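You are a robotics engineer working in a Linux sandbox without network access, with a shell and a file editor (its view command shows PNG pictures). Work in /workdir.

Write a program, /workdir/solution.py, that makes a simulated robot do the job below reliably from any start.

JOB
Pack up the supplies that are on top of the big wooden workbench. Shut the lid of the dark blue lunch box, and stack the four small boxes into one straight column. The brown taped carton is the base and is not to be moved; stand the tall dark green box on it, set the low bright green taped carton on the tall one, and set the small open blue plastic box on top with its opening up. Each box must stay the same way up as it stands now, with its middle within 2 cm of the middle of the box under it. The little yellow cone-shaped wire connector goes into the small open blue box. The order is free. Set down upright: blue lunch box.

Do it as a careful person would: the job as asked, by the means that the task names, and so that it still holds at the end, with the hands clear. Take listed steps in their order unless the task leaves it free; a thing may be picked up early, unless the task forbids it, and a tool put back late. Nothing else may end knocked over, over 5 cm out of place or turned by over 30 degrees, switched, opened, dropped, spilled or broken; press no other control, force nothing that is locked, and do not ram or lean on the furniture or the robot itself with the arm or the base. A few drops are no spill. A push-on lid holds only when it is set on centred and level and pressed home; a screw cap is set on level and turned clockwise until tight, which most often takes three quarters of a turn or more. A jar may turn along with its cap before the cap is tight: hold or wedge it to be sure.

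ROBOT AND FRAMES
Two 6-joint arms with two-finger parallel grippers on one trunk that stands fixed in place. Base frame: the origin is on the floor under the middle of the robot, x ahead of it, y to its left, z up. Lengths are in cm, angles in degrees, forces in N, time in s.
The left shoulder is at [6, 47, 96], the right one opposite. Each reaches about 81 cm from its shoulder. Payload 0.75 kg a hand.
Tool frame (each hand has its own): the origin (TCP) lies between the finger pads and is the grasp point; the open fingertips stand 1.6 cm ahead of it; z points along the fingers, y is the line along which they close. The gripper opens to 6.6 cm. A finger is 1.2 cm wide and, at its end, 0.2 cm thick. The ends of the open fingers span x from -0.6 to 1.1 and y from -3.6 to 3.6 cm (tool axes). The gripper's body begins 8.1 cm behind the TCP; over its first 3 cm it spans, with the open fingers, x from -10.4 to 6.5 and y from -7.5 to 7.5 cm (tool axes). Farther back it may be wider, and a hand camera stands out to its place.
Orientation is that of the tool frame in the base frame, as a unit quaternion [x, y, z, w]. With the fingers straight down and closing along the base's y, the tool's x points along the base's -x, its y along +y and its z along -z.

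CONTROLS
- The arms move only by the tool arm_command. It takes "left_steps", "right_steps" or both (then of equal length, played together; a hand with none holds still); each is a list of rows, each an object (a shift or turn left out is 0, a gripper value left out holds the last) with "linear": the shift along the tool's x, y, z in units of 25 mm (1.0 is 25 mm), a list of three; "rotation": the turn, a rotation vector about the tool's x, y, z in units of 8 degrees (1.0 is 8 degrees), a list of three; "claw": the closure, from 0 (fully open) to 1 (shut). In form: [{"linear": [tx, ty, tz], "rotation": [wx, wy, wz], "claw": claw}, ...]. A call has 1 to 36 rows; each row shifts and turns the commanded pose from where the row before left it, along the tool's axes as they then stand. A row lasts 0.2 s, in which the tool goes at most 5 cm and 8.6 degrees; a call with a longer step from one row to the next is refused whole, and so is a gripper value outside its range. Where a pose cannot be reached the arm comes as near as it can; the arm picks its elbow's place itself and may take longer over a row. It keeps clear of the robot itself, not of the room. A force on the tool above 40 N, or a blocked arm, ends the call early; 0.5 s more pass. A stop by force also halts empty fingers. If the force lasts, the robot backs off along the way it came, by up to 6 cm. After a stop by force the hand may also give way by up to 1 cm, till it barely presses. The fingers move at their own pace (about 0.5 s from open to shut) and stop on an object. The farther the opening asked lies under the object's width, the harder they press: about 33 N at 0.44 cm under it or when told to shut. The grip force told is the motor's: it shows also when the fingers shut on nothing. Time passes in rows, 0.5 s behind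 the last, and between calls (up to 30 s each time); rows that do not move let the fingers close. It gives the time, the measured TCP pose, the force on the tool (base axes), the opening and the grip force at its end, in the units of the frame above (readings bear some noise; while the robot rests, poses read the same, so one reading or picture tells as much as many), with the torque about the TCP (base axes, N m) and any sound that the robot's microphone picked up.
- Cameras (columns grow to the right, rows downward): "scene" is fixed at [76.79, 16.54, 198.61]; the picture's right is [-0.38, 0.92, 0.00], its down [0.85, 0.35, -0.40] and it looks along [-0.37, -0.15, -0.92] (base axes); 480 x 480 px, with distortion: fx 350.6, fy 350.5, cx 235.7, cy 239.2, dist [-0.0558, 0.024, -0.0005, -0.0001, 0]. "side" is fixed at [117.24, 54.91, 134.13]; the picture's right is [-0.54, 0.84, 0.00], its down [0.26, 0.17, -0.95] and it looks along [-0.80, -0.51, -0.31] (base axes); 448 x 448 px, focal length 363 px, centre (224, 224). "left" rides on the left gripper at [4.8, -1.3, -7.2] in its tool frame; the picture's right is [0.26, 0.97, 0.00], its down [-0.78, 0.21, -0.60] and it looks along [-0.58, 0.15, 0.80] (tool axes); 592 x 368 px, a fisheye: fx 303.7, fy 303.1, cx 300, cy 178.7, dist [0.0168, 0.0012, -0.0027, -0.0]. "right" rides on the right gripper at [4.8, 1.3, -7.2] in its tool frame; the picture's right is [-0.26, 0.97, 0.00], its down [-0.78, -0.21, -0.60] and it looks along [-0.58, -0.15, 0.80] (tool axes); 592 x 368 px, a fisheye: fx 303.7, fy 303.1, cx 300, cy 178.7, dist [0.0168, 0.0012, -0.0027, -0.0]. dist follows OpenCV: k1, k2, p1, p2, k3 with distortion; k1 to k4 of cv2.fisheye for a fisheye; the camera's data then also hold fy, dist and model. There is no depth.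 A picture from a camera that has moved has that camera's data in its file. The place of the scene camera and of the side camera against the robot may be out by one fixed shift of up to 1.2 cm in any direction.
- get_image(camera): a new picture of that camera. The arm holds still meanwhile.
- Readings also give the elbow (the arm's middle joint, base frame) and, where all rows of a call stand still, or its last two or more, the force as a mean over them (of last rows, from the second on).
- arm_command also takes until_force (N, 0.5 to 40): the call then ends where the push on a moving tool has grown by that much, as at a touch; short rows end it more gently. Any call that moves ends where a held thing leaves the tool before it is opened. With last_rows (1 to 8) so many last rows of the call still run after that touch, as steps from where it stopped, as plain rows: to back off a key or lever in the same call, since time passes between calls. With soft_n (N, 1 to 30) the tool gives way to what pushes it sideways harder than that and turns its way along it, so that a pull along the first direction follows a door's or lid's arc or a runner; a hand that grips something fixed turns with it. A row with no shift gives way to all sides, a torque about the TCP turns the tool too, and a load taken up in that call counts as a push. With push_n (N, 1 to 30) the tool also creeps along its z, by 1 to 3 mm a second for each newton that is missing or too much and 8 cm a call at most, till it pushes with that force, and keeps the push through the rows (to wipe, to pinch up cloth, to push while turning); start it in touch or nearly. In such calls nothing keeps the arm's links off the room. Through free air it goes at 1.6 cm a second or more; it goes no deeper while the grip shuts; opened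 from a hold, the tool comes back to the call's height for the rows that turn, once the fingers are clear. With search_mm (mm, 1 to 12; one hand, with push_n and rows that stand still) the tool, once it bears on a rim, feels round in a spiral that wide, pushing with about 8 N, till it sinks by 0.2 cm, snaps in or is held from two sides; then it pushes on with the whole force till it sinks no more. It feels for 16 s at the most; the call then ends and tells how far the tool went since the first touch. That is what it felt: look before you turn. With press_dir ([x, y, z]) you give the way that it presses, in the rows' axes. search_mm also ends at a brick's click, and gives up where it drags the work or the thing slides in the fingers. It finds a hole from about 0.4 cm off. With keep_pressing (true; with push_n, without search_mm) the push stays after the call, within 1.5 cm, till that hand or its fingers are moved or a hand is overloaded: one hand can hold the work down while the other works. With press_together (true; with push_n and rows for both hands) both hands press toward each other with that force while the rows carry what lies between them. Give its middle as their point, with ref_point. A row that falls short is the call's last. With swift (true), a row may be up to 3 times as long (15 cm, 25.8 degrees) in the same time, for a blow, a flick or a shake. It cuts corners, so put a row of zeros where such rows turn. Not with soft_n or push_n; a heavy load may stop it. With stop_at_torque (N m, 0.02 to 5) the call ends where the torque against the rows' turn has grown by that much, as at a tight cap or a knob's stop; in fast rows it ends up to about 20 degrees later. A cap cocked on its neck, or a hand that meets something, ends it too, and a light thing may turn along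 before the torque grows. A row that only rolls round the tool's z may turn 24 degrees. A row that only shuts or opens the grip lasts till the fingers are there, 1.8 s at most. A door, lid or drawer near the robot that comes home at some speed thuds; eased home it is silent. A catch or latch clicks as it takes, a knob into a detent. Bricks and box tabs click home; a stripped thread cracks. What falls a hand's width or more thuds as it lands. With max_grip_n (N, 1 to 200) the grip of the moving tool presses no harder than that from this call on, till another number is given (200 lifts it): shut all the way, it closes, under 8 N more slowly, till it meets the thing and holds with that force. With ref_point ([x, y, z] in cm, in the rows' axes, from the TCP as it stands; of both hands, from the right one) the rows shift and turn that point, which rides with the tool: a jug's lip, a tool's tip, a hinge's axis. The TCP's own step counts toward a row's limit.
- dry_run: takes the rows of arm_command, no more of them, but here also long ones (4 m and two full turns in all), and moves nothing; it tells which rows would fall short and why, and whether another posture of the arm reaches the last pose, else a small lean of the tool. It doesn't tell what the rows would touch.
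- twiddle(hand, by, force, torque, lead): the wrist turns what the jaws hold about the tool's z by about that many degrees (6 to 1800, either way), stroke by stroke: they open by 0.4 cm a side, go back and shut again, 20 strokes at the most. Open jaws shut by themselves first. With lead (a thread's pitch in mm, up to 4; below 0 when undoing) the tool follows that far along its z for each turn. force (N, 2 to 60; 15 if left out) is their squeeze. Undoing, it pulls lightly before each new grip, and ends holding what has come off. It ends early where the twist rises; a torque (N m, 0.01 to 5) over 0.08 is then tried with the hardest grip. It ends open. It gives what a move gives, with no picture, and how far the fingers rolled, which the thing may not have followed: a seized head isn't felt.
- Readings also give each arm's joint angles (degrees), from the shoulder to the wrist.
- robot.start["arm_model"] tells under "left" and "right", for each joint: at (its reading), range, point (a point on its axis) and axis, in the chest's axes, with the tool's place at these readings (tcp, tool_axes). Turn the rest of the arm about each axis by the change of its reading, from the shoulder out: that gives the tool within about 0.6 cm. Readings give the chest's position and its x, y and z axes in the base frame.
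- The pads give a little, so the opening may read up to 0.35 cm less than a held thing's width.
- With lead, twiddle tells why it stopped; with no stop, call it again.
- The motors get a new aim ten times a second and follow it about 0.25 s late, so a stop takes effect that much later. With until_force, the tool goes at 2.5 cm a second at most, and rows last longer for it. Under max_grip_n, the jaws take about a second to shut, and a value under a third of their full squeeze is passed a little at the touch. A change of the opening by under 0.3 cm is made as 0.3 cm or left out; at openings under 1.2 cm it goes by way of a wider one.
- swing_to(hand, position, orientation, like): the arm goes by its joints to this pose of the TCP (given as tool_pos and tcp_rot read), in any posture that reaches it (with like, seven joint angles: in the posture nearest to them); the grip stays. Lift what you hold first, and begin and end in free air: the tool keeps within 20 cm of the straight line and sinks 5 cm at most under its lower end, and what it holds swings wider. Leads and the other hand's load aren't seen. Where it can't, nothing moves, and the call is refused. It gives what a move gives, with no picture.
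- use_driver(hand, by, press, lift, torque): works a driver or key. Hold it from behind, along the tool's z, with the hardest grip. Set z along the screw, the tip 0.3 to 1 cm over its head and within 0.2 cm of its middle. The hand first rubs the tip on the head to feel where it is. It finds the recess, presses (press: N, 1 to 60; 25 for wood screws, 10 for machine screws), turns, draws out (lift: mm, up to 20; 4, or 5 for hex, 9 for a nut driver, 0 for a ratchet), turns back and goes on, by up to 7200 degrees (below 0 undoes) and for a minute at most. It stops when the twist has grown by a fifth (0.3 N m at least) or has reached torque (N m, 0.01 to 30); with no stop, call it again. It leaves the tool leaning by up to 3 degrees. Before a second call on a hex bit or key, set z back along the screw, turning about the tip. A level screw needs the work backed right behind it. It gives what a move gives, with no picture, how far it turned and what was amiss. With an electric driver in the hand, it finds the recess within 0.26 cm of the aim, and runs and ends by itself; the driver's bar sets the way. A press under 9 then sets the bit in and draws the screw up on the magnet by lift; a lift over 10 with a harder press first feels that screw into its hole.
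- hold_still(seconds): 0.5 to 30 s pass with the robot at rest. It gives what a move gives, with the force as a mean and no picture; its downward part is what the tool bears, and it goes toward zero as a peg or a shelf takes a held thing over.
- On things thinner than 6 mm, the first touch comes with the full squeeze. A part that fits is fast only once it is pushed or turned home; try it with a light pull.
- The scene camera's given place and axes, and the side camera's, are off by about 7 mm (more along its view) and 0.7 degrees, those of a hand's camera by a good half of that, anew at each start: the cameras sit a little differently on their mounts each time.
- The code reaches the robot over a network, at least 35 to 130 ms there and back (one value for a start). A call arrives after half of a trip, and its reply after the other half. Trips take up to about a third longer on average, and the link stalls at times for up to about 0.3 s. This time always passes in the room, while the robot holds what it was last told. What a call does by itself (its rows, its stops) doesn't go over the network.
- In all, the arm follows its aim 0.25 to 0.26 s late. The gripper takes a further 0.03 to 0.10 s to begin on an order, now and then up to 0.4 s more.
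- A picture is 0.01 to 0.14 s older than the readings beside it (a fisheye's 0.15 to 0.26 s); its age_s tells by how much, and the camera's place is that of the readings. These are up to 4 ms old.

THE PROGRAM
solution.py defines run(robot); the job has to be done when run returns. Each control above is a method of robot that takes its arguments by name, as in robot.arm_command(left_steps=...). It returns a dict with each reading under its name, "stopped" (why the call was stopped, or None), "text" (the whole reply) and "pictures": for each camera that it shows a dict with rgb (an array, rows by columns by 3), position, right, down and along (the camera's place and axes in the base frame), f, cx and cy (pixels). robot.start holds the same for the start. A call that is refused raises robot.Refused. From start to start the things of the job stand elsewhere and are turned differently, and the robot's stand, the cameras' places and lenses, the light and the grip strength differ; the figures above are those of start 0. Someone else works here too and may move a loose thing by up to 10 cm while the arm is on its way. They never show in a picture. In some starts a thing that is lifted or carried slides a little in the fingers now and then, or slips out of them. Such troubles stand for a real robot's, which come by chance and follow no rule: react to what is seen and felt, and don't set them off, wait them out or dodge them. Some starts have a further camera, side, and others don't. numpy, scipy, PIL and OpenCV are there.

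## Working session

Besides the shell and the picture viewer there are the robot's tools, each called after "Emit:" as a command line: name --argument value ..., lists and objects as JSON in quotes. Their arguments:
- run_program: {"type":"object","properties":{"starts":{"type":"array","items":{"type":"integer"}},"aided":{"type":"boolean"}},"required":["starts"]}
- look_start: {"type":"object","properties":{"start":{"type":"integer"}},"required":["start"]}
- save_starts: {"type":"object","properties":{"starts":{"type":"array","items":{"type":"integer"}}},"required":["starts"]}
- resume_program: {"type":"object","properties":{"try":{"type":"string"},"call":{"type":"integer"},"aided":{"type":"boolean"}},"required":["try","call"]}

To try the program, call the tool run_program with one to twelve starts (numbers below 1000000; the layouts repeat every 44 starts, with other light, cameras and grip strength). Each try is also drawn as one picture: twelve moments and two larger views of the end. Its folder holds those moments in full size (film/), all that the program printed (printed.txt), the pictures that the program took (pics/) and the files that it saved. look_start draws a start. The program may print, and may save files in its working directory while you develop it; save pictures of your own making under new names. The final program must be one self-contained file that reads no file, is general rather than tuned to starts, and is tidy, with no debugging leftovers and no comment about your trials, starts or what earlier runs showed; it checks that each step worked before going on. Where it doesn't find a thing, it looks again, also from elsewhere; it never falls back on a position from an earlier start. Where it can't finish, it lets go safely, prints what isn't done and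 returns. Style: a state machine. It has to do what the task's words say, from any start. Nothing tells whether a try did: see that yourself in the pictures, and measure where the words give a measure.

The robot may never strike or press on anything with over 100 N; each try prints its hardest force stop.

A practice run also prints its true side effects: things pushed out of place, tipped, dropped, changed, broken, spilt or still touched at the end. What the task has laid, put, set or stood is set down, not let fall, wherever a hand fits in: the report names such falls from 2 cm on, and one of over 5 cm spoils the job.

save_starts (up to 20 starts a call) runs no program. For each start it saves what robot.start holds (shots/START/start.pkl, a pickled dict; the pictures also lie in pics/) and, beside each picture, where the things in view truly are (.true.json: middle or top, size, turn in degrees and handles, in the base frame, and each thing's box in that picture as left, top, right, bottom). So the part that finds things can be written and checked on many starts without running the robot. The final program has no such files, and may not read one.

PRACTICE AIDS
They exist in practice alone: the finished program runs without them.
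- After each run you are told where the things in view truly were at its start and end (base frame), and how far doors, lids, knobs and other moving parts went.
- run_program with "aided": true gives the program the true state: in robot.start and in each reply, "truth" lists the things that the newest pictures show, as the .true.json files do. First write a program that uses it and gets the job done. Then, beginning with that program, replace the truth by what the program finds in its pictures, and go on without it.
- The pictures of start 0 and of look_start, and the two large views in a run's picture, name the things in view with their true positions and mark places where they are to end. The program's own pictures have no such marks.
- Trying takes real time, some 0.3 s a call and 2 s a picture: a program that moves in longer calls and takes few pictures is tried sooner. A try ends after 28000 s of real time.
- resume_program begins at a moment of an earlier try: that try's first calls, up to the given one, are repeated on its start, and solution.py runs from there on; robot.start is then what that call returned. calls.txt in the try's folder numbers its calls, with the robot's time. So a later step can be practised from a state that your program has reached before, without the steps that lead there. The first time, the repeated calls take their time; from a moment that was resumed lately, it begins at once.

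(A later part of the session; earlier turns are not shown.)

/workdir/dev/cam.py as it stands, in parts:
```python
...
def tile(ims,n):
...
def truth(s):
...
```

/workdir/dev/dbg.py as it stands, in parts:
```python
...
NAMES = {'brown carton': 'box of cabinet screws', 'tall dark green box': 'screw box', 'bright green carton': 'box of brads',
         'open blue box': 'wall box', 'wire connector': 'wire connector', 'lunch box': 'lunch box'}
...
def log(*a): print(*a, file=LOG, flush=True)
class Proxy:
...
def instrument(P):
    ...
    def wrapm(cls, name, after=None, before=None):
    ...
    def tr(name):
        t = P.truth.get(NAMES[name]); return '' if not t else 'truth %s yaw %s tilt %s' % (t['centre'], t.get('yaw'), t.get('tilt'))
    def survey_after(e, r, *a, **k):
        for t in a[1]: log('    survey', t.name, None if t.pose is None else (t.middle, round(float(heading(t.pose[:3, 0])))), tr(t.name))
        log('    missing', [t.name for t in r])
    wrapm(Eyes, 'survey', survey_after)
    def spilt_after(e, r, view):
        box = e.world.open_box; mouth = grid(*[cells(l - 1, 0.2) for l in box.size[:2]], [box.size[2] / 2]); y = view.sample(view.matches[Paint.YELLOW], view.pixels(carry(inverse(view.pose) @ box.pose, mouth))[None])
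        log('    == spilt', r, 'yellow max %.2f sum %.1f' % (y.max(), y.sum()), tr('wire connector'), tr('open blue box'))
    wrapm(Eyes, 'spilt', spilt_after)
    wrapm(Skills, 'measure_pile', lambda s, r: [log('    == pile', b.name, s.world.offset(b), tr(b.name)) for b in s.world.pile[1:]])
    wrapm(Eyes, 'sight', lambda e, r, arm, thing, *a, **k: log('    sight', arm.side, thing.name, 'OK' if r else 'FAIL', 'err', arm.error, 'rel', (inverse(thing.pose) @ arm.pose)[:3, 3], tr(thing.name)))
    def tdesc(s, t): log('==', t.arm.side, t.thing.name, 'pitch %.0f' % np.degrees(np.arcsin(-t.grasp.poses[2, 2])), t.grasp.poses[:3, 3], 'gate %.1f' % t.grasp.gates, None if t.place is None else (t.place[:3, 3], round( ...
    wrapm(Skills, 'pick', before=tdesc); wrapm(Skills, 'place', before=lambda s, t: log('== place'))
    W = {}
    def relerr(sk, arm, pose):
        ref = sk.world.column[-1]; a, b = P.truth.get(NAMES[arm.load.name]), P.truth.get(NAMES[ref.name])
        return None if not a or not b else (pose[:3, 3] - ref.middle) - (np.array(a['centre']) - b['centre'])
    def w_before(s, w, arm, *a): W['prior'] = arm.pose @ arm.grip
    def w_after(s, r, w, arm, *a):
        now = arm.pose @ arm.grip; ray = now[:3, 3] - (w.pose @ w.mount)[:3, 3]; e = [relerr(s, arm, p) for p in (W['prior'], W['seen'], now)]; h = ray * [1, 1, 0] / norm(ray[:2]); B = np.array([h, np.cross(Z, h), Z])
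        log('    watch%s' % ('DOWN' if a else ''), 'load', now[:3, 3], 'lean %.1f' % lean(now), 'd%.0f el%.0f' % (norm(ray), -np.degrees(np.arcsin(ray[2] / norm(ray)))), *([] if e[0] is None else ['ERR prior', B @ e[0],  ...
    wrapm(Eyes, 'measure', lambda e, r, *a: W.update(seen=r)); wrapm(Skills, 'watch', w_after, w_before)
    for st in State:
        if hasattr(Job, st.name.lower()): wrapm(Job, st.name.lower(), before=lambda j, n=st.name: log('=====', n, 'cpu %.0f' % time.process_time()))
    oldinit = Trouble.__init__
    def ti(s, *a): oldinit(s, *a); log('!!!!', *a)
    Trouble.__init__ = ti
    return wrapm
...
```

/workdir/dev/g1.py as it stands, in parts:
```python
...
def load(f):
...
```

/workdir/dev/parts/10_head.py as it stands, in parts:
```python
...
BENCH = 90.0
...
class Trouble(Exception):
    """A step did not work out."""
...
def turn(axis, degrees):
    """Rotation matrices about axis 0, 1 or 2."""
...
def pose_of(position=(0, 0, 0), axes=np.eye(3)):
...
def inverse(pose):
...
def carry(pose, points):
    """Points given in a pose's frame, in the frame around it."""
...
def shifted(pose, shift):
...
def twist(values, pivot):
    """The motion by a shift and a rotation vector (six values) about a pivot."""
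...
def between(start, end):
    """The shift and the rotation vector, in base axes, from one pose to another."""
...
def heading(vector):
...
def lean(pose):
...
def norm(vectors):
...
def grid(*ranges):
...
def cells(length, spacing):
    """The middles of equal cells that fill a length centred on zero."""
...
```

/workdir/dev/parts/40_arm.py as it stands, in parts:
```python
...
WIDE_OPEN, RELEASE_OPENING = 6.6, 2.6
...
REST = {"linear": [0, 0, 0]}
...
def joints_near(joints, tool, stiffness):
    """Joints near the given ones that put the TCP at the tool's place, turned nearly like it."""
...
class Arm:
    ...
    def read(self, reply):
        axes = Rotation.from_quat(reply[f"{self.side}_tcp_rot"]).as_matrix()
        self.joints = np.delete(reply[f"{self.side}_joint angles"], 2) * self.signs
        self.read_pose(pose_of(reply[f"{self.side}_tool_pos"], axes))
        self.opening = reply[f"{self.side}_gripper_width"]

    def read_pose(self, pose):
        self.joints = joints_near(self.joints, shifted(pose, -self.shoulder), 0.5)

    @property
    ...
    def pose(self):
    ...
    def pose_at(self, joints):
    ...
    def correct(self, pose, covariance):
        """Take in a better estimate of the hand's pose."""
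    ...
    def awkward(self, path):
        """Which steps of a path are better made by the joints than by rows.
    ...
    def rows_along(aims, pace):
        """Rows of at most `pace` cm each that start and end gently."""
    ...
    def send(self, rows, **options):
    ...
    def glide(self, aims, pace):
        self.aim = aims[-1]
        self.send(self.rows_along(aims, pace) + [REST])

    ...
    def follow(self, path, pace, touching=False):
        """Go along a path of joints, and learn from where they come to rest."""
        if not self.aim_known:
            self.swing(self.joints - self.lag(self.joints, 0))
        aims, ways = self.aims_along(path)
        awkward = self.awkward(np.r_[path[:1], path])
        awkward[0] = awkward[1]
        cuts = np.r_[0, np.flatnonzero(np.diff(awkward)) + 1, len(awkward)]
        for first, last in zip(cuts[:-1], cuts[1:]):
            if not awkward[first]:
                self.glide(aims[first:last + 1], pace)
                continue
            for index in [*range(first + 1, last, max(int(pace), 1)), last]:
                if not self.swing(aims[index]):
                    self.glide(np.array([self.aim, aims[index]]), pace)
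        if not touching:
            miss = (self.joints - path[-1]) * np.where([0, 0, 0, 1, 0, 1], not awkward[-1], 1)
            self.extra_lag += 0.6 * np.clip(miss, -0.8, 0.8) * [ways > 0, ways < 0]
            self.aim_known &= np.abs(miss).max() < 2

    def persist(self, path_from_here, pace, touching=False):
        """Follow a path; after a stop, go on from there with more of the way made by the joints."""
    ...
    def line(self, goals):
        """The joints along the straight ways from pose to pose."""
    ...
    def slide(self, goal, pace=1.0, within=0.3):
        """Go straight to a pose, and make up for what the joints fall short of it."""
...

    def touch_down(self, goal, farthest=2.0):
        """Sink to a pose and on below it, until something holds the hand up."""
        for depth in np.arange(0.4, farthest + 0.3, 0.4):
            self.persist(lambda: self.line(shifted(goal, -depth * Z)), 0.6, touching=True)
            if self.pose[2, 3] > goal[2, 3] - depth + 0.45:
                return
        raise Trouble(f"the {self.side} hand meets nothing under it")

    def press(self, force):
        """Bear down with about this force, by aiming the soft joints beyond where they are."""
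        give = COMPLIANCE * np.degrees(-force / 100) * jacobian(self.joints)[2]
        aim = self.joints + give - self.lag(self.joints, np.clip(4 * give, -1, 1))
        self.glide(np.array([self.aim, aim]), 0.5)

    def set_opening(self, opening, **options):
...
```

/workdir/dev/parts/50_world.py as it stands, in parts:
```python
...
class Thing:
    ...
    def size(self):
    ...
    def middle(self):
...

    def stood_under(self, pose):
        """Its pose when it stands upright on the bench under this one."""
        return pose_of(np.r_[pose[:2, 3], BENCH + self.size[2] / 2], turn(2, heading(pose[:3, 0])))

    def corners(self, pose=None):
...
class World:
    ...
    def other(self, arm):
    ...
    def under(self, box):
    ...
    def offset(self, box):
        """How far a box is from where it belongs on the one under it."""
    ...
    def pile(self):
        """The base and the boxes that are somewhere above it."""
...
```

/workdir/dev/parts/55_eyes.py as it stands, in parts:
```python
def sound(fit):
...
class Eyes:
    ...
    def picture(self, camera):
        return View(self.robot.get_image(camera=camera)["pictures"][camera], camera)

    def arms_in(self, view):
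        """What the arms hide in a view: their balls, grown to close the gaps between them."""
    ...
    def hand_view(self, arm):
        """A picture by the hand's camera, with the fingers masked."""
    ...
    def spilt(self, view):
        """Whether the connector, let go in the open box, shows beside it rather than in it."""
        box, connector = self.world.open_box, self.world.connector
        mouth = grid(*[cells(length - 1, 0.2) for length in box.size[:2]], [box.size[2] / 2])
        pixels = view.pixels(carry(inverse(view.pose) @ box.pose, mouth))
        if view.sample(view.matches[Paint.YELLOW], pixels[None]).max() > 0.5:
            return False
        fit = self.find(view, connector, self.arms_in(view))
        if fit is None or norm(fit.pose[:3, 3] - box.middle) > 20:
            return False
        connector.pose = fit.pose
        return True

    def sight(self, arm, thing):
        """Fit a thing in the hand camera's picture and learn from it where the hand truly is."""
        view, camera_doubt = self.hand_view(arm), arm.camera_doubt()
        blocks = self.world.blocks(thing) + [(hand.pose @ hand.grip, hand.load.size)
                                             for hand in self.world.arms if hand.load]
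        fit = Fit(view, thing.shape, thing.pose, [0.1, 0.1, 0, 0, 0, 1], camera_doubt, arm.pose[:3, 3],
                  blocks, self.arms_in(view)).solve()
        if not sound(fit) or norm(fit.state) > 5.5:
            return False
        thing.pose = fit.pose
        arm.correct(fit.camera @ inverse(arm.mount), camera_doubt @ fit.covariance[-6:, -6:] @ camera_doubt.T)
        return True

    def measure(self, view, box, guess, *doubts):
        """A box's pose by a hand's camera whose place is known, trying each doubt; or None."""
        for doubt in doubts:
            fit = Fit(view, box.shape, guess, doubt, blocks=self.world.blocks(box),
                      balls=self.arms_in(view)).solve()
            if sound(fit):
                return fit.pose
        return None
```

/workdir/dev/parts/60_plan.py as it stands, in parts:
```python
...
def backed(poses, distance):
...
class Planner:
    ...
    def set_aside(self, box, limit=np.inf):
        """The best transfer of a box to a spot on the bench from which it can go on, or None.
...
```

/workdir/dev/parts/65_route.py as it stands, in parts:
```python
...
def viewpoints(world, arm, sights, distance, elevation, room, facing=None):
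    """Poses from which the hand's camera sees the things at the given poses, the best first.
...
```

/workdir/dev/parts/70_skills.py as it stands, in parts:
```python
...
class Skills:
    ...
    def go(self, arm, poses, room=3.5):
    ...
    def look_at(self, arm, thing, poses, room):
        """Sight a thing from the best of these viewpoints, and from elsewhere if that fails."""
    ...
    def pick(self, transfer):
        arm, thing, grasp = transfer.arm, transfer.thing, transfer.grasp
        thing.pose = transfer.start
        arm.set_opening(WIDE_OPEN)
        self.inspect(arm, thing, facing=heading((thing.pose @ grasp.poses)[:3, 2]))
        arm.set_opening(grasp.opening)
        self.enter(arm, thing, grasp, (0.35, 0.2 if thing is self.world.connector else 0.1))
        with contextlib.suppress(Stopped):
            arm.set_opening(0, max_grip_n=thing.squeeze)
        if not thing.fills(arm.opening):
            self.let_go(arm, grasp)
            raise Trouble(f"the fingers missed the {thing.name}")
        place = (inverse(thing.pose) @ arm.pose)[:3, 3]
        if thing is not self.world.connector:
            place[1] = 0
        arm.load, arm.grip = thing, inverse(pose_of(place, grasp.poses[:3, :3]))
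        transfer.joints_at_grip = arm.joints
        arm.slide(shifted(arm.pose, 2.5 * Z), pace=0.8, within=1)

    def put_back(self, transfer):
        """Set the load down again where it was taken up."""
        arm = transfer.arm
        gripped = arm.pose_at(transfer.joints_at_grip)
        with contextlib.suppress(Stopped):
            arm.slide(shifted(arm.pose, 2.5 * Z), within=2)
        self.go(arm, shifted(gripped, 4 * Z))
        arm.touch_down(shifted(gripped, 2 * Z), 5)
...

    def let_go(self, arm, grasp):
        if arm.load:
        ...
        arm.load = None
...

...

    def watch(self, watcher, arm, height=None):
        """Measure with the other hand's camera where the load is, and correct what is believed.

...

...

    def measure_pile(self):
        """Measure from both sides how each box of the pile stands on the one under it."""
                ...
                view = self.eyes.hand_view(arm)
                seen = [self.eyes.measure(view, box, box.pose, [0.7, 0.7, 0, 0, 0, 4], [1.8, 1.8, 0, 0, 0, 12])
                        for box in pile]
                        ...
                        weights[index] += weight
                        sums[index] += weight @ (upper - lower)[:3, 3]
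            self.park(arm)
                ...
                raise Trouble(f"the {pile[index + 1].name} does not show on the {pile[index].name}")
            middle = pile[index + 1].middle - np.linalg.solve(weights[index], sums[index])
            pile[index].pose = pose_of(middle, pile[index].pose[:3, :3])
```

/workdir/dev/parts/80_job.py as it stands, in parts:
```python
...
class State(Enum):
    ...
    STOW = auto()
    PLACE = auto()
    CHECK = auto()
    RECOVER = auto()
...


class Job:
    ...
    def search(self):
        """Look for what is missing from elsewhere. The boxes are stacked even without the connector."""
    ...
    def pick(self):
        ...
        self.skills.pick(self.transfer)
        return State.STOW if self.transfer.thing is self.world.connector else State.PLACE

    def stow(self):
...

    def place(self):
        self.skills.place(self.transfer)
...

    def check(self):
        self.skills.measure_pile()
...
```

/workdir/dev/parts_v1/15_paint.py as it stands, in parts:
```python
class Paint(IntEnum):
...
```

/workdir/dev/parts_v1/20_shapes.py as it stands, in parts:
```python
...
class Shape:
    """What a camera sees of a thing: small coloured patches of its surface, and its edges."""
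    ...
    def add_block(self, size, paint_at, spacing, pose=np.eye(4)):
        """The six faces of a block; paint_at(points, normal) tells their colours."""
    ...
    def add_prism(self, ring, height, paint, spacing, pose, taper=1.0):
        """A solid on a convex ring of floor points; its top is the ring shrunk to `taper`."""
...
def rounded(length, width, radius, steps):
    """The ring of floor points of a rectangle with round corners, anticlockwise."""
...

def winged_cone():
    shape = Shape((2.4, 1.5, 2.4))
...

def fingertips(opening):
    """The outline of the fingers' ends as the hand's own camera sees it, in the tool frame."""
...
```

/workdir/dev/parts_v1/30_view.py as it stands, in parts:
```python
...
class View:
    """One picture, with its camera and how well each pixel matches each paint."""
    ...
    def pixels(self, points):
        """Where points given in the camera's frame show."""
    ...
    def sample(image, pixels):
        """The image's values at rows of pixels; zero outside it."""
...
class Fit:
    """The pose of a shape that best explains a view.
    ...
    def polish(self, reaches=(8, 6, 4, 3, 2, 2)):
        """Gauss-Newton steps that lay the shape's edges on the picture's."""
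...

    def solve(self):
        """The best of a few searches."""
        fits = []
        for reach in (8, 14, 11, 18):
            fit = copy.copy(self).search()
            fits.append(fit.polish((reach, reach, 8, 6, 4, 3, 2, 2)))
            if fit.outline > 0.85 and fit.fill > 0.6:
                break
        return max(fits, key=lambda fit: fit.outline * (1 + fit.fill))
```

View /workdir/dev/a.png

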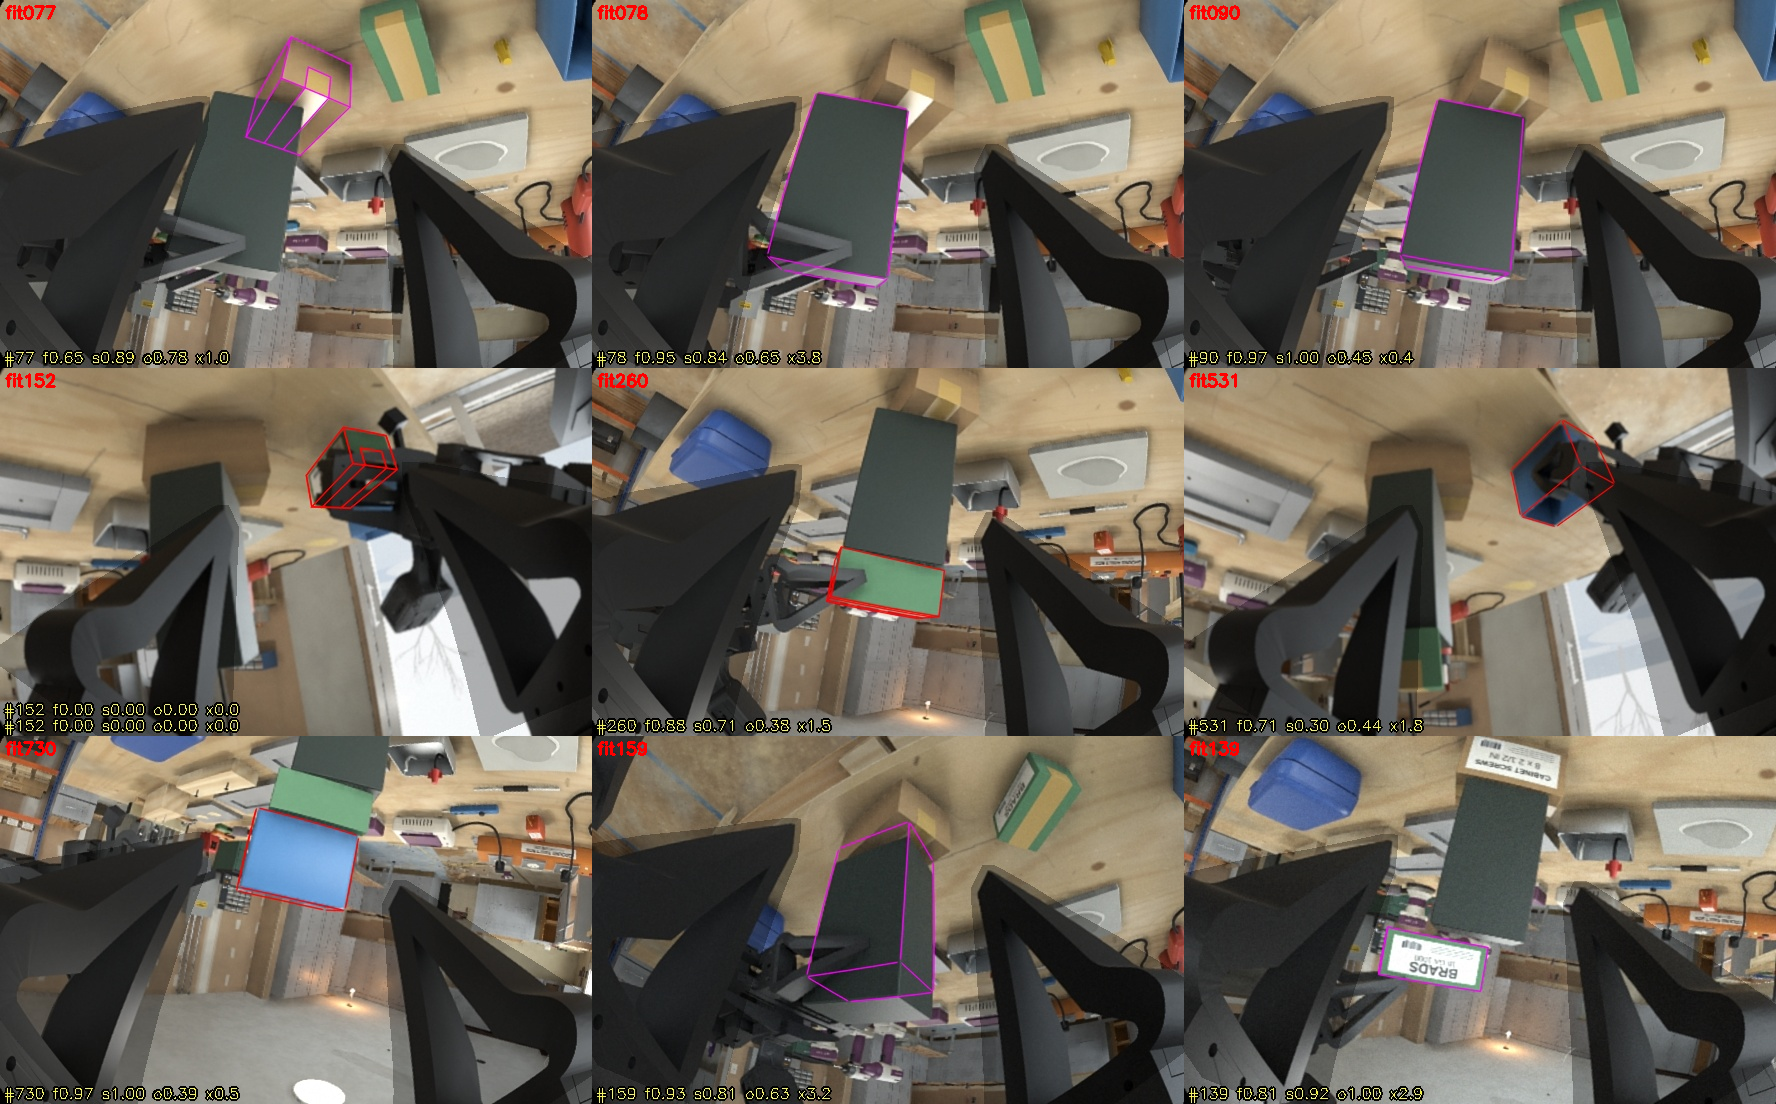

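```bash
cd /workdir/runs/017_start26; sed -n 158,168p log.txt | cut -c1-200; ls pics | head -40 | tr '\n' ' '; python3 - <<'EOF'
import json,glob,numpy as np
np.set_printoptions(precision=3,suppress=True,linewidth=200)
prev=None
for f in sorted(glob.glob('pics/*left.json'))[:22]:
    d=json.load(open(f)); print(f,np.array(d['position']),np.array(d['along']),d.get('age_s'))
print(d.keys())
EOF
sed -n 72,80p calls.txt | cut -c1-200
```

```text
    follow miss [-0.16  0.06 -0.4  -0.56  0.32  0.25] dq [ 0.09 -0.02  0.38 -0.9  -0.18  0.63] moved [ -5.1  -8.2   0.9 -17.7 -54.    4.1]
  #72 t141 l 2 [ 31.22  51.57 122.11] q [-10 -25  84   0 100   0] F [-1  0  0] w 6.59 0.1   
  #73 t144 l 14 [ 49.08  24.12 115.63] q [27 10 62  1 81 -2] F [-13   7  -9] w 6.59 0.1   
  #74 t145 l swing_to [ 49.19  22.09 114.97] q [29 12 61  1 80 -2] F [-15   9 -10] w 6.59 0.0   
  #75 t146 l swing_to [ 48.7   13.73 112.01] q [37 20 56  2 77 -2] F [-16  11 -10] w 6.59 0.0   
  #76 t147 l swing_to [ 47.79   9.47 110.37] q [41 24 53  2 75 -2] F [-17  14 -10] w 6.59 0.1   
    follow miss [-0.11  0.05  0.32 -0.34 -0.06 -0.36] dq [ 0.1  -0.36  0.03 -0.42  0.06  0.41] moved [-51.9  48.6 -31.2  -1.1 -25.5   1.4]
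  #77 pic left
    fit [11.  7.  6.] #77 f0.65 s0.89 o0.78 x1.0 pose [57.14  0.85 93.  ] yaw125.2 lean0.0 cam [ 0.47  0.5  -0.14 -0.12 -0.49  0.66]
    sight left brown carton OK err [ 0.21 -0.25 -0.15  0.94  0.53 -0.35 -4.89  1.9   0.15] rel [17.12  5.11 17.78] truth [61.8, -0.6, 93.0] yaw 125.0 tilt 0
  #78 pic left
000_left.json 000_left.png 000_right.json 000_right.png 000_scene.json 000_scene.png 000_side.json 000_side.png 013_scene.json 013_scene.png 017_left.json 017_left.png 022_right.json 022_right.png 028_scene.json 028_scene.png 038_scene.json 038_scene.png 042_left.json 042_left.png 048_left.json 048_left.png 054_scene.json 054_scene.png 058_left.json 058_left.png 063_right.json 063_right.png 071_right.json 071_right.png 078_right.json 078_right.png 080_right.json 080_right.png 097_left.json 097_left.png 098_left.json 098_left.png 104_left.json 104_left.png pics/000_left.json [ 25.22  45.75 125.81] [ 0.571  0.153 -0.806] 0.223
pics/017_left.json [ 26.94  37.73 117.97] [ 0.909 -0.184 -0.373] 0.236
pics/042_left.json [ 35.21  24.39 104.69] [ 0.953 -0.189 -0.237] 0.222
pics/048_left.json [ 46.87  19.64 104.37] [ 0.731 -0.08  -0.678] 0.236
pics/058_left.json [ 26.98  37.9  118.3 ] [ 0.91  -0.176 -0.375] 0.215
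pics/097_left.json [ 41.32  13.87 114.5 ] [ 0.745 -0.507 -0.433] 0.214
pics/098_left.json [ 41.34  13.81 114.51] [ 0.745 -0.509 -0.432] 0.237
pics/104_left.json [ 41.37  13.73 114.54] [ 0.745 -0.51  -0.429] 0.235
pics/106_left.json [ 41.38  13.7  114.53] [ 0.745 -0.51  -0.429] 0.221
pics/112_left.json [ 41.39  13.63 114.47] [ 0.745 -0.511 -0.429] 0.234
pics/128_left.json [ 39.73   9.8  105.89] [ 0.952  0.164 -0.258] 0.216
pics/132_left.json [44.83 10.41 98.02] [ 0.989  0.148 -0.01 ] 0.218
pics/136_left.json [45.61 10.5  97.32] [ 0.988  0.151 -0.016] 0.244
pics/149_left.json [ 26.96  37.86 118.32] [ 0.907 -0.182 -0.379] 0.224
pics/163_left.json [ 34.53   8.84 105.71] [ 0.908  0.334 -0.252] 0.238
pics/166_left.json [39.15  8.25 97.23] [0.901 0.43  0.048] 0.229
pics/168_left.json [40.25  8.61 96.55] [0.901 0.43  0.057] 0.228
pics/204_left.json [ 26.87  37.74 118.36] [ 0.906 -0.183 -0.381] 0.217
pics/218_left.json [ 34.01  13.12 105.46] [ 0.956  0.14  -0.258] 0.231
pics/221_left.json [38.53  7.81 97.17] [0.898 0.437 0.06 ] 0.243
pics/226_left.json [39.46  8.31 96.72] [0.901 0.43  0.054] 0.231
pics/259_left.json [ 38.02  19.18 116.17] [ 0.797 -0.524 -0.3  ] 0.23
dict_keys(['position', 'right', 'down', 'along', 'f', 'cx', 'cy', 'fy', 'dist', 'model', 'age_s'])
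72 140.9 s arm_command
73 144.3 s arm_command
74 145.1 s swing_to
75 146.0 s swing_to
76 146.9 s swing_to
77 146.9 s get_image
78 148.2 s get_image
79 152.0 s arm_command
80 152.8 s swing_to
```

```bash
cd /workdir/dev; cat g1.py | head -12; for s in 7 0 26 28; do grep -B1 "== spilt" ../runs/017_start$s/log.txt | head -1; ls ../runs/017_start$s/pics/*scene.png | tr '\n' ' ' | sed 's#../runs/017_start[0-9]*/pics/##g'; echo; done; grep -c . ../runs/017_start7/calls.txt
```

```text
from vis import *
np.set_printoptions(linewidth=200,suppress=True,precision=2)
def load(f):
    d=json.load(open(f[:-4]+'.json')); d['rgb']=cv2.imread(f)[...,::-1]; return d
if __name__=='__main__':
  fs=sorted(glob.glob('../runs/012_start0/pics/*scene.png')); print(json.load(open(fs[0][:-4]+'.json')))
  ims=[]
  for f,x in ((fs[1],53.66),(fs[-1],55.6)):
    v=View(load(f))
    for a in (0,45,80,105):
        ft=Fit(v,lunch_box(a),pose_of((x,-37.5,92.15)),[.7,.7,0,0,0,5]).search(8,120).polish((3,2,2)); print(f[-13:],a,ft.pose[:3,3],'%.2f %.2f'%(ft.fill,ft.outline)); ims.append(crop(ft,250,str(a)))
  cv2.imwrite('a.png',tile(ims,4)[...,::-1])
  #65 pic scene
000_scene.png 012_scene.png 027_scene.png 038_scene.png 082_scene.png 083_scene.png 117_scene.png 172_scene.png 240_scene.png 
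  #70 pic scene
000_scene.png 006_scene.png 021_scene.png 038_scene.png 088_scene.png 089_scene.png 144_scene.png 196_scene.png 255_scene.png 296_scene.png 337_scene.png 
  #437 pic scene
000_scene.png 013_scene.png 028_scene.png 038_scene.png 054_scene.png 125_scene.png 146_scene.png 201_scene.png 256_scene.png 331_scene.png 427_scene.png 483_scene.png 484_scene.png 552_scene.png 597_scene.png 636_scene.png 721_scene.png 787_scene.png 
  #78 pic scene
000_scene.png 013_scene.png 028_scene.png 041_scene.png 052_scene.png 100_scene.png 101_scene.png 156_scene.png 223_scene.png 273_scene.png 315_scene.png 367_scene.png 
224
```

```bash
cd /workdir/dev; cat > g7.py <<'EOF'
from g1 import *
ims=[]
for f,c in (('017_start7/pics/082',(59.1,39.6)),('017_start0/pics/088',(60.7,43.7)),('017_start26/pics/483',(57.1,28)),('017_start28/pics/100',(54.9,36))):
    v=View(load('../runs/'+f+'_scene.png')); u=v.pixels(carry(inverse(v.pose),np.array([[*c,94.]])))[0].astype(int)
    cr=v.rgb[u[1]-32:u[1]+32,u[0]-32:u[0]+32]; ims.append(cv2.resize(cr.astype(np.uint8),(384,384),interpolation=cv2.INTER_NEAREST))
    L=np.log(cv2.GaussianBlur(cr,(0,0),.6)+4); b=L[...,2]-L[...,1]; m=v.matches[Paint.BLUE][u[1]-32:u[1]+32,u[0]-32:u[0]+32]
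    hull=np.zeros((64,64),np.uint8); cv2.fillConvexPoly(hull,cv2.convexHull(np.argwhere(m>.6)[:,::-1].astype(np.int32)),1); hull=cv2.erode(hull,np.ones((5,5)))
    k=np.unravel_index(np.where(hull,b,9).argmin(),b.shape); print(f,cr[k],'blue',b[k],'red',(L[...,0]-L[...,1])[k],'median',np.median(b[hull>0]))
cv2.imwrite('a.png',tile(ims,4)[...,::-1])
EOF
python3 g7.py
```

```text
017_start7/pics/082 [32. 37. 25.] blue -0.28245974 red -0.099117994 median 0.3483348
017_start0/pics/088 [26. 27. 17.] blue -0.32164383 red -0.05656743 median 0.38405502
017_start26/pics/483 [53. 53. 35.] blue -0.3510821 red -0.0013742447 median 0.40781116
017_start28/pics/100 [24. 24. 14.] blue -0.32329082 red -0.00046133995 median 0.40521264
```

View /workdir/dev/a.png

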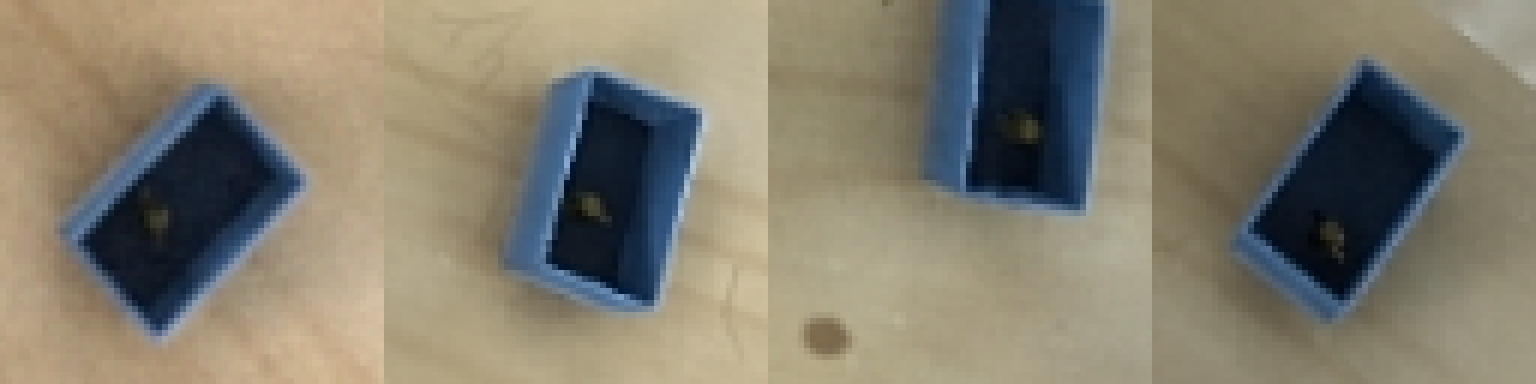

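```bash
cd /workdir/dev; cat > td.py <<'EOF'
import sys,re
for r in sys.argv[1:]:
    L=open(f'../runs/{r}/log.txt').read().split('\n'); seq=[]; z=None
    for l in L:
        m=re.match(r'\s+#\d+ t\d+ \w \S+ \[\s*(\S+)\s+(\S+)\s+([\d.]+)\s*\] q \[([^\]]*)\] F \[([^\]]*)\]',l)
        if m: z=float(m.group(3)); F=m.group(5).split(); q=m.group(4).split()
        if 'follow miss' in l: seq.append('%.2f(%+.2f,F%s)'%(z,float(re.findall(r'-?\d+\.\d*',l)[2]),F[2]))
        if 'watchDOWN' in l or 'meets nothing' in l: print(r[4:],'q4',q[2],'from',z0,' '.join(seq), re.findall(r'truth \[[^\]]*\]',l))
        if 'watch' in l: seq=[]; z0=z
EOF
python3 td.py 017_start7 017_start0 017_start26 017_start28
```

```text
start7 q4 66 from 108.1 106.61(+0.45,F5) ['truth [59.3, -1.9, 103.5]']
start7 q4 50 from 115.84 114.85(+0.25,F10) 114.84(+0.63,F10) ['truth [59.5, -1.4, 113.0]']
start7 q4 57 from 122.57 121.17(+0.24,F10) 121.17(+0.64,F10) ['truth [59.2, -1.5, 118.5]']
start7 q4 55 from 122.74 121.39(+0.49,F5) ['truth [60.0, -0.8, 118.7]']
start0 q4 57 from 110.57 109.26(+0.44,F2) 109.20(+0.80,F5) ['truth [64.8, -7.6, 103.5]']
start0 q4 72 from 94.0 92.30(-0.10,F6) 92.27(+0.27,F4) 92.27(+0.67,F9) ['truth [47.0, -1.6, 92.0]']
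start0 q4 52 from 115.05 113.72(+0.35,F10) 113.68(+0.71,F9) ['truth [64.2, -7.6, 113.0]']
start0 q4 85 from 95.0 93.74(+0.82,F10) ['truth [46.9, 9.5, 93.5]']
start0 q4 61 from 121.22 119.92(+0.46,F8) ['truth [63.9, -8.2, 118.5]']
start26 q4 58 from 111.19 110.28(+0.66,F6) ['truth [61.5, -1.8, 103.5]']
start26 q4 63 from 93.99 92.18(+0.27,F3) 92.15(+0.64,F7) ['truth [52.0, 10.7, 92.0]']
start26 q4 50 from 118.16 116.63(+0.56,F12) ['truth [60.9, -3.3, 113.0]']
start26 q4 52 from 118.03 116.65(+0.93,F11) ['truth [60.4, -3.1, 113.1]']
start26 q4 53 from 118.0 116.62(+0.81,F12) ['truth [60.1, -3.0, 113.0]']
start26 q4 53 from 115.27 114.08(+0.37,F10) 114.02(+0.71,F10) ['truth [60.8, -2.4, 113.0]']
start26 q4 76 from 95.95 94.27(+0.18,F6) 94.15(+0.46,F7) ['truth [52.3, 10.5, 93.5]']
start26 q4 65 from 122.54 120.66(+0.11,F8) 120.53(+0.38,F11) 120.56(+0.80,F10) ['truth [60.2, -3.6, 118.5]']
start26 q4 65 from 122.06 120.72(+0.35,F9) 120.50(+0.53,F13) ['truth [61.0, -4.2, 118.4]']
start26 q4 61 from 122.55 121.03(+0.37,F11) 120.84(+0.58,F11) ['truth [60.4, -3.0, 118.4]']
start26 q4 63 from 122.48 120.98(+0.22,F10) 120.80(+0.45,F10) 120.80(+0.85,F0) ['truth [60.9, -3.9, 118.4]']
start28 q4 72 from 94.25 92.90(+0.33,F8) 92.89(+0.72,F11) ['truth [54.2, 15.3, 92.0]']
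start28 q4 63 from 109.07 109.89(-0.14,F-7) 109.14(-0.49,F2) 108.57(-0.67,F2) 108.24(-0.60,F2) 108.10(-0.34,F3) []
start28 q4 66 from 109.14 107.98(+0.53,F6) ['truth [51.7, -0.5, 103.6]']
start28 q4 57 from 115.09 113.98(+0.48,F8) ['truth [51.8, -0.4, 113.0]']
start28 q4 63 from 120.57 119.20(+0.25,F7) 119.19(+0.64,F9) ['truth [51.7, 0.0, 118.5]']
```

```bash
cd /workdir/dev; cat > ed.py <<'EOF'
def sub(p, old, new):
    p='/workdir/dev/'+p; s=open(p).read(); assert s.count(old)==1, (p, s.count(old), old); open(p,'w').write(s.replace(old,new))
def cut(p, a, b, new):
    p='/workdir/dev/'+p; s=open(p).read(); i=s.index(a); j=s.index(b,i+1) if b else len(s); open(p,'w').write(s[:i]+new+s[j:])
EOF
python3 - <<'EOF'
from ed import *
p='parts/20_shapes.py'
cut(p,'def winged_cone','def fingertips','''def winged_cone(lying_towards=None):
    """The connector, on its wide end or on its side with its tip towards a heading."""
    shape, frame = Shape((2.4, 1.5, 2.4)), np.eye(4)
    if lying_towards is not None:
        frame = pose_of(-0.6 * Z, turn(2, lying_towards) @ turn(1, 98) @ turn(2, 90))
    shape.add_prism(rounded(1.5, 1.5, 0.75, 3), 2.4, Paint.YELLOW, 0.2, frame @ pose_of(-1.2 * Z), 0.55)
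    for side in (-1, 1):
        shape.add_block((0.52, 0.2, 1.0), lambda points, normal: Paint.YELLOW, 0.2,
                        frame @ pose_of((side * 0.94, 0, -0.45)))
    return shape


''')
p='parts/30_view.py'
cut(p,'    def solve(self):',None,'''    def solve(self):
        """The best of a few searches and of the guess itself."""
        fits = [copy.copy(self).polish((10, 10, 8, 6, 4, 3, 2, 2))]
        for reach in (8, 14, 11, 18):
            fits.append(copy.copy(self).search().polish((reach, reach, 8, 6, 4, 3, 2, 2)))
            if fits[-1].outline > 0.85 and fits[-1].fill > 0.6:
                break
        return max(fits, key=Fit.merit)

    def merit(self):
        return self.outline * (1 + self.fill) - 0.005 * self.state @ self.state


''')
p='parts/40_arm.py'
sub(p,'''        self.read_pose(pose_of(reply[f"{self.side}_tool_pos"], axes))
        self.opening = reply[f"{self.side}_gripper_width"]

    def read_pose(self, pose):
        self.joints = joints_near(self.joints, shifted(pose, -self.shoulder), 0.5)
''','''        self.joints = joints_near(self.joints, pose_of(reply[f"{self.side}_tool_pos"] - self.shoulder, axes), 0.5)
        self.opening = reply[f"{self.side}_gripper_width"]
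''')
sub(p,"self.send(self.rows_along(aims, pace) + [REST])","self.send(self.rows_along(aims, pace) + [REST] * 2)")
sub(p,'''        if not touching:
            miss''','''        if awkward[-1]:
            self.send([REST] * 2)
        if not touching:
            miss''')
cut(p,'    def touch_down','    def press','''    def touch_down(self, goal, farthest=2.0, step=0.4):
        """Sink to a pose and on below it, until something holds the hand up by more than a step."""
        for depth in np.arange(step, farthest + step, step):
            self.persist(lambda: self.line(shifted(goal, -depth * Z)), 0.6, touching=True)
            if self.pose[2, 3] > goal[2, 3] - depth + step + 0.05:
                return
        raise Trouble(f"the {self.side} hand meets nothing under it")

''')
p='parts/55_eyes.py'
sub(p,'''        return View(self.robot.get_image(camera=camera)["pictures"][camera], camera)
''','''        reply = self.robot.get_image(camera=camera)
        for arm in self.world.arms:
            arm.read(reply)
        return View(reply["pictures"][camera], camera)
''')
sub(p,'''        if view.sample(view.matches[Paint.YELLOW], pixels[None]).max() > 0.5:
            return False
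''','''        red, green, blue = view.sample(view.rgb, pixels[None])[0].T
        if ((blue < 0.85 * green - 2) & (red < 90)).sum() > 3:
            return False
''')
cut(p,'    def sight(self',None,'''    def sight(self, arm, thing):
        """Fit a thing in the hand camera's picture and learn from it where the hand truly is."""
        view, camera_doubt = self.hand_view(arm), arm.camera_doubt()
        blocks = self.world.blocks(thing) + [(hand.pose @ hand.grip, hand.load.size)
                                             for hand in self.world.arms if hand.load]

        def fit_of(shape, turn_doubt=1):
            return Fit(view, shape, thing.pose, [0.1, 0.1, 0, 0, 0, turn_doubt], camera_doubt,
                       arm.pose[:3, 3], blocks, self.arms_in(view)).solve()

        fit = fit_of(thing.shape)
        if thing is self.world.connector and fit.outline < 0.75:
            lying = {yaw: fit_of(winged_cone(yaw), 15) for yaw in range(0, 360, 45)}
            yaw = max(lying, key=lambda yaw: lying[yaw].merit())
            yaw += heading((inverse(thing.pose) @ lying[yaw].pose)[:3, 0])
            fit = max(fit, fit_of(winged_cone()), fit_of(winged_cone(yaw)), key=Fit.merit)
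        if not sound(fit) or norm(fit.state) > 5.5:
            return False
        thing.pose, thing.shape = fit.pose, fit.shape
        arm.correct(fit.camera @ inverse(arm.mount), camera_doubt @ fit.covariance[-6:, -6:] @ camera_doubt.T)
        return True

    def measure(self, view, box, guess, *doubts):
        """A box's pose by a hand's camera whose place is known, trying each doubt; or None."""
        fits = []
        for doubt in doubts:
            fits.append(Fit(view, box.shape, guess, doubt, blocks=self.world.blocks(box),
                            balls=self.arms_in(view)).solve())
            if sound(fits[-1]) and fits[-1].outline > 0.8:
                break
        best = max(fits, key=Fit.merit)
        return best.pose if sound(best) else None

    def gauge(self, arm, box, believed):
        """Where a box is, by one picture of this hand's camera and by what was believed.

        The picture tells little about distance, so that is mostly kept unless the box has moved.
        """
        view = self.hand_view(arm)
        seen = self.measure(view, box, believed, [0.8, 0.8, 0.8, 3, 3, 3], [1.3, 1.3, 2.2, 12, 12, 12])
        if seen is None:
            raise Trouble(f"the {box.name} does not show where it should be")
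        ray = believed[:3, 3] - view.pose[:3, 3]
        along = np.outer(ray, ray) / (ray @ ray)
        miss = between(believed, seen)
        if norm(miss[:3] - along @ miss[:3]) < 1.5 and norm(miss[:3]) < 2.5 and norm(miss[3:]) < 8:
            miss = np.r_[miss[:3] - 0.65 * along @ miss[:3], 0.35 * miss[3:] + 0.65 * along @ miss[3:]]
        return twist(miss, believed[:3, 3]) @ believed


''')
p='parts/50_world.py'
sub(p,'''    def stood_under(self, pose):
        """Its pose when it stands upright on the bench under this one."""
        return pose_of(np.r_[pose[:2, 3], BENCH + self.size[2] / 2], turn(2, heading(pose[:3, 0])))
''','''    def stood_under(self, pose, level=BENCH):
        """Its pose when it stands upright on a level under this pose."""
        return pose_of(np.r_[pose[:2, 3], level + self.size[2] / 2], turn(2, heading(pose[:3, 0])))
''')
p='parts/70_skills.py'
cut(p,'    def put_back(self','    def let_go','''    def set_down(self, transfer, tool):
        """Lower the load by feel to where it stands when the tool has about this pose."""
        arm, thing = transfer.arm, transfer.thing
        self.go(arm, shifted(tool, 4.5 * Z))
        arm.touch_down(shifted(tool, 3.5 * Z), 7, step=0.7)
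        self.let_go(arm, transfer.grasp)
        thing.pose = thing.stood_under(thing.pose)

    def put_back(self, transfer):
        """Set the load down again where it was taken up."""
        arm = transfer.arm
        with contextlib.suppress(Stopped):
            arm.slide(shifted(arm.pose, 2.5 * Z), within=2)
        self.set_down(transfer, arm.pose_at(transfer.joints_at_grip))
        transfer.thing.pose = transfer.start

''')
sub(p,'''        arm.set_opening(grasp.opening)
        arm.slide(backed(arm.pose, grasp.gates + 1), within=1.5)''','''        arm.set_opening(max(grasp.opening, arm.opening + 0.6))
        arm.slide(backed(arm.pose, grasp.gates + 1), within=1.5)''')
cut(p,'    def watch(self','    def measure_pile','''    def watch(self, watcher, arm, goal):
        """Correct by the other hand's camera how the load sits in the hand; its miss of a goal."""
        load = self.eyes.gauge(watcher, arm.load, arm.pose @ arm.grip)
        arm.grip = inverse(arm.pose) @ load
        return between(load, goal)

    def hover(self, watcher, arm, goal):
        """Bring the load level to a pose in the air."""
        for attempt in range(5):
            arm.slide(goal @ inverse(arm.grip), pace=0.8, within=0.25)
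            miss = self.watch(watcher, arm, goal)
            if norm(miss[:2]) < 0.4 + 0.1 * attempt and norm(miss[3:5]) < 2.5 + 0.5 * attempt:
                return
        raise Trouble(f"the {arm.load.name} does not come over its place")

    def stack(self, transfer):
        """Set a box on the column while the other hand's camera watches it."""
        world, arm, box, support = self.world, transfer.arm, transfer.thing, transfer.support
        watcher, place = world.other(arm), transfer.place.copy()
        inward = (arm.shoulder - place[:3, 3]) * [1, 1, 0]
        self.go(arm, shifted(place, 4.5 * Z + 4 * inward / norm(inward)) @ inverse(arm.grip))
        watcher.set_opening(WIDE_OPEN)
        sights = [(box, place), (support, support.pose), (box, arm.pose @ arm.grip)]
        self.look_at(watcher, support, viewpoints(world, watcher, sights, 28, 35, 4), 3)
        if norm(self.watch(watcher, arm, arm.pose @ arm.grip)[:3]) > 1.5:
            arm.slide(sights[-1][1] @ inverse(arm.grip), pace=0.8, within=1)
            self.eyes.sight(watcher, support)
        place[:2, 3] = support.middle[:2]
        for tolerance in (0.7, 0.9, 1.2):
            self.hover(watcher, arm, shifted(place, 1.6 * Z))
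            arm.touch_down(place @ inverse(arm.grip))
            miss = self.watch(watcher, arm, place)
            if max(norm(miss[:2]), abs(miss[2])) < tolerance:
                break
            arm.slide(shifted(arm.pose, 1.5 * Z), pace=0.8, within=1)
        else:
            raise Trouble(f"the {box.name} does not settle on its place")
        level = support.middle[2] + support.size[2] / 2
        self.let_go(arm, transfer.grasp)
        box.pose = box.stood_under(box.pose, level)
        box.pose = box.stood_under(self.eyes.gauge(watcher, box, box.pose), level)

''')
sub(p,'''[0.7, 0.7, 0, 0, 0, 4], [1.8, 1.8, 0, 0, 0, 12])''','''[0.7, 0.7, 0.15, 0.5, 0.5, 4],
                                          [1.8, 1.8, 0.3, 1, 1, 12])''')
sub(p,'''sums[index] += weight @ (upper - lower)[:3, 3]''','''sums[index] += weight @ (upper - lower)[:3, 3]''')
sub(p,'''            middle = pile[index + 1].middle - np.linalg.solve(weights[index], sums[index])
            pile[index].pose = pose_of(middle, pile[index].pose[:3, :3])
''','''            middle = pile[index + 1].middle - np.linalg.solve(weights[index], sums[index])
            pile[index].pose = shifted(pile[index].pose, (middle - pile[index].middle) * [1, 1, 0])
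''')
p='parts/80_job.py'
sub(p,"    PLACE = auto()\n","    SET_ASIDE = auto()\n    STACK = auto()\n")
sub(p,'''        return State.STOW if self.transfer.thing is self.world.connector else State.PLACE
''','''        if self.transfer.thing is self.world.connector:
            return State.STOW
        return State.STACK if self.transfer.support else State.SET_ASIDE
''')
cut(p,'    def place(self)','    def check','''    def set_aside(self):
        self.skills.set_down(self.transfer, self.transfer.place @ inverse(self.transfer.arm.grip))
        return State.SURVEY

    def stack(self):
        self.skills.stack(self.transfer)
        self.world.whim = 0.0
        return State.SURVEY

''')
p='dbg.py'
cut(p,"    W = {}","    for st in State",'''    W = {}
    def g_after(e, now, w, box, prior):
        ref = e.world.under(box); a, b = P.truth.get(NAMES[box.name]), P.truth.get(NAMES[ref.name])
        ray = now[:3, 3] - (w.pose @ w.mount)[:3, 3]; h = ray * [1, 1, 0] / norm(ray[:2]); B = np.array([h, np.cross(Z, h), Z])
        er = None if not a or not b else [B @ ((p[:3, 3] - ref.middle) - (np.array(a['centre']) - b['centre'])) for p in (prior, W['seen'], now)]
        log('    watch', 'off', e.world.offset(box) + now[:3, 3] - box.middle, 'lean %.1f' % lean(now), 'd%.0f el%.0f' % (norm(ray), -np.degrees(np.arcsin(ray[2] / norm(ray)))), *([] if er is None else ['ERR prior', er[0], 'seen', er[1], 'fused', er[2], 'tilt', a.get('tilt')]))
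    wrapm(Eyes, 'measure', lambda e, r, *a: W.update(seen=r)); wrapm(Eyes, 'gauge', g_after)
    wrapm(Arm, 'touch_down', lambda arm, r, goal, *a, **k: log('    == touched at %.1f above goal' % (arm.pose[2, 3] - goal[2, 3]), a))
''')
sub(p,"; wrapm(Skills, 'place', before=lambda s, t: log('== place'))","")
cut(p,"    def spilt_after","    wrapm(Eyes, 'spilt'",'''    def spilt_after(e, r, view):
        box = e.world.open_box; mouth = grid(*[cells(l - 1, 0.2) for l in box.size[:2]], [box.size[2] / 2]); red, green, blue = view.sample(view.rgb, view.pixels(carry(inverse(view.pose) @ box.pose, mouth))[None])[0].T
        log('    == spilt', r, 'count', ((blue < 0.85 * green - 2) & (red < 90)).sum(), tr('wire connector'), tr('open blue box'))
''')
EOF
./mk.sh; python3 lay.py 5 36 41 28 29 37; python3 c5.py 5 36 41
```

```text
2040 ../solution.py
5 | gap 3.1 | inf  | inf  | inf  | inf  | inf  | inf 
36 | gap 2.4 | inf  | inf  | inf  | 7.4 [55.0, -2.4, 0.5, -10.0, 0.0] | 4.0 [32.0, 1.2, 0.5, -20.0, 0.0] | 2.2 [36.0, -1.2, 0.5, -30.0, 0.0]
41 | gap 2.2 | 6.6 [60.0, 2.4, 0.5, 0.0, 0.0] | 6.6 [60.0, 2.4, 0.5, 0.0, 0.0] | 6.2 [60.0, 3.6, 0.5, 0.0, 180.0] | 6.6 [60.0, 2.4, 0.5, 0.0, 0.0] | 6.6 [60.0, 2.4, 0.5, 0.0, 0.0] | 6.6 [60.0, 2.4, 0.5, 0.0, 0.0]
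```

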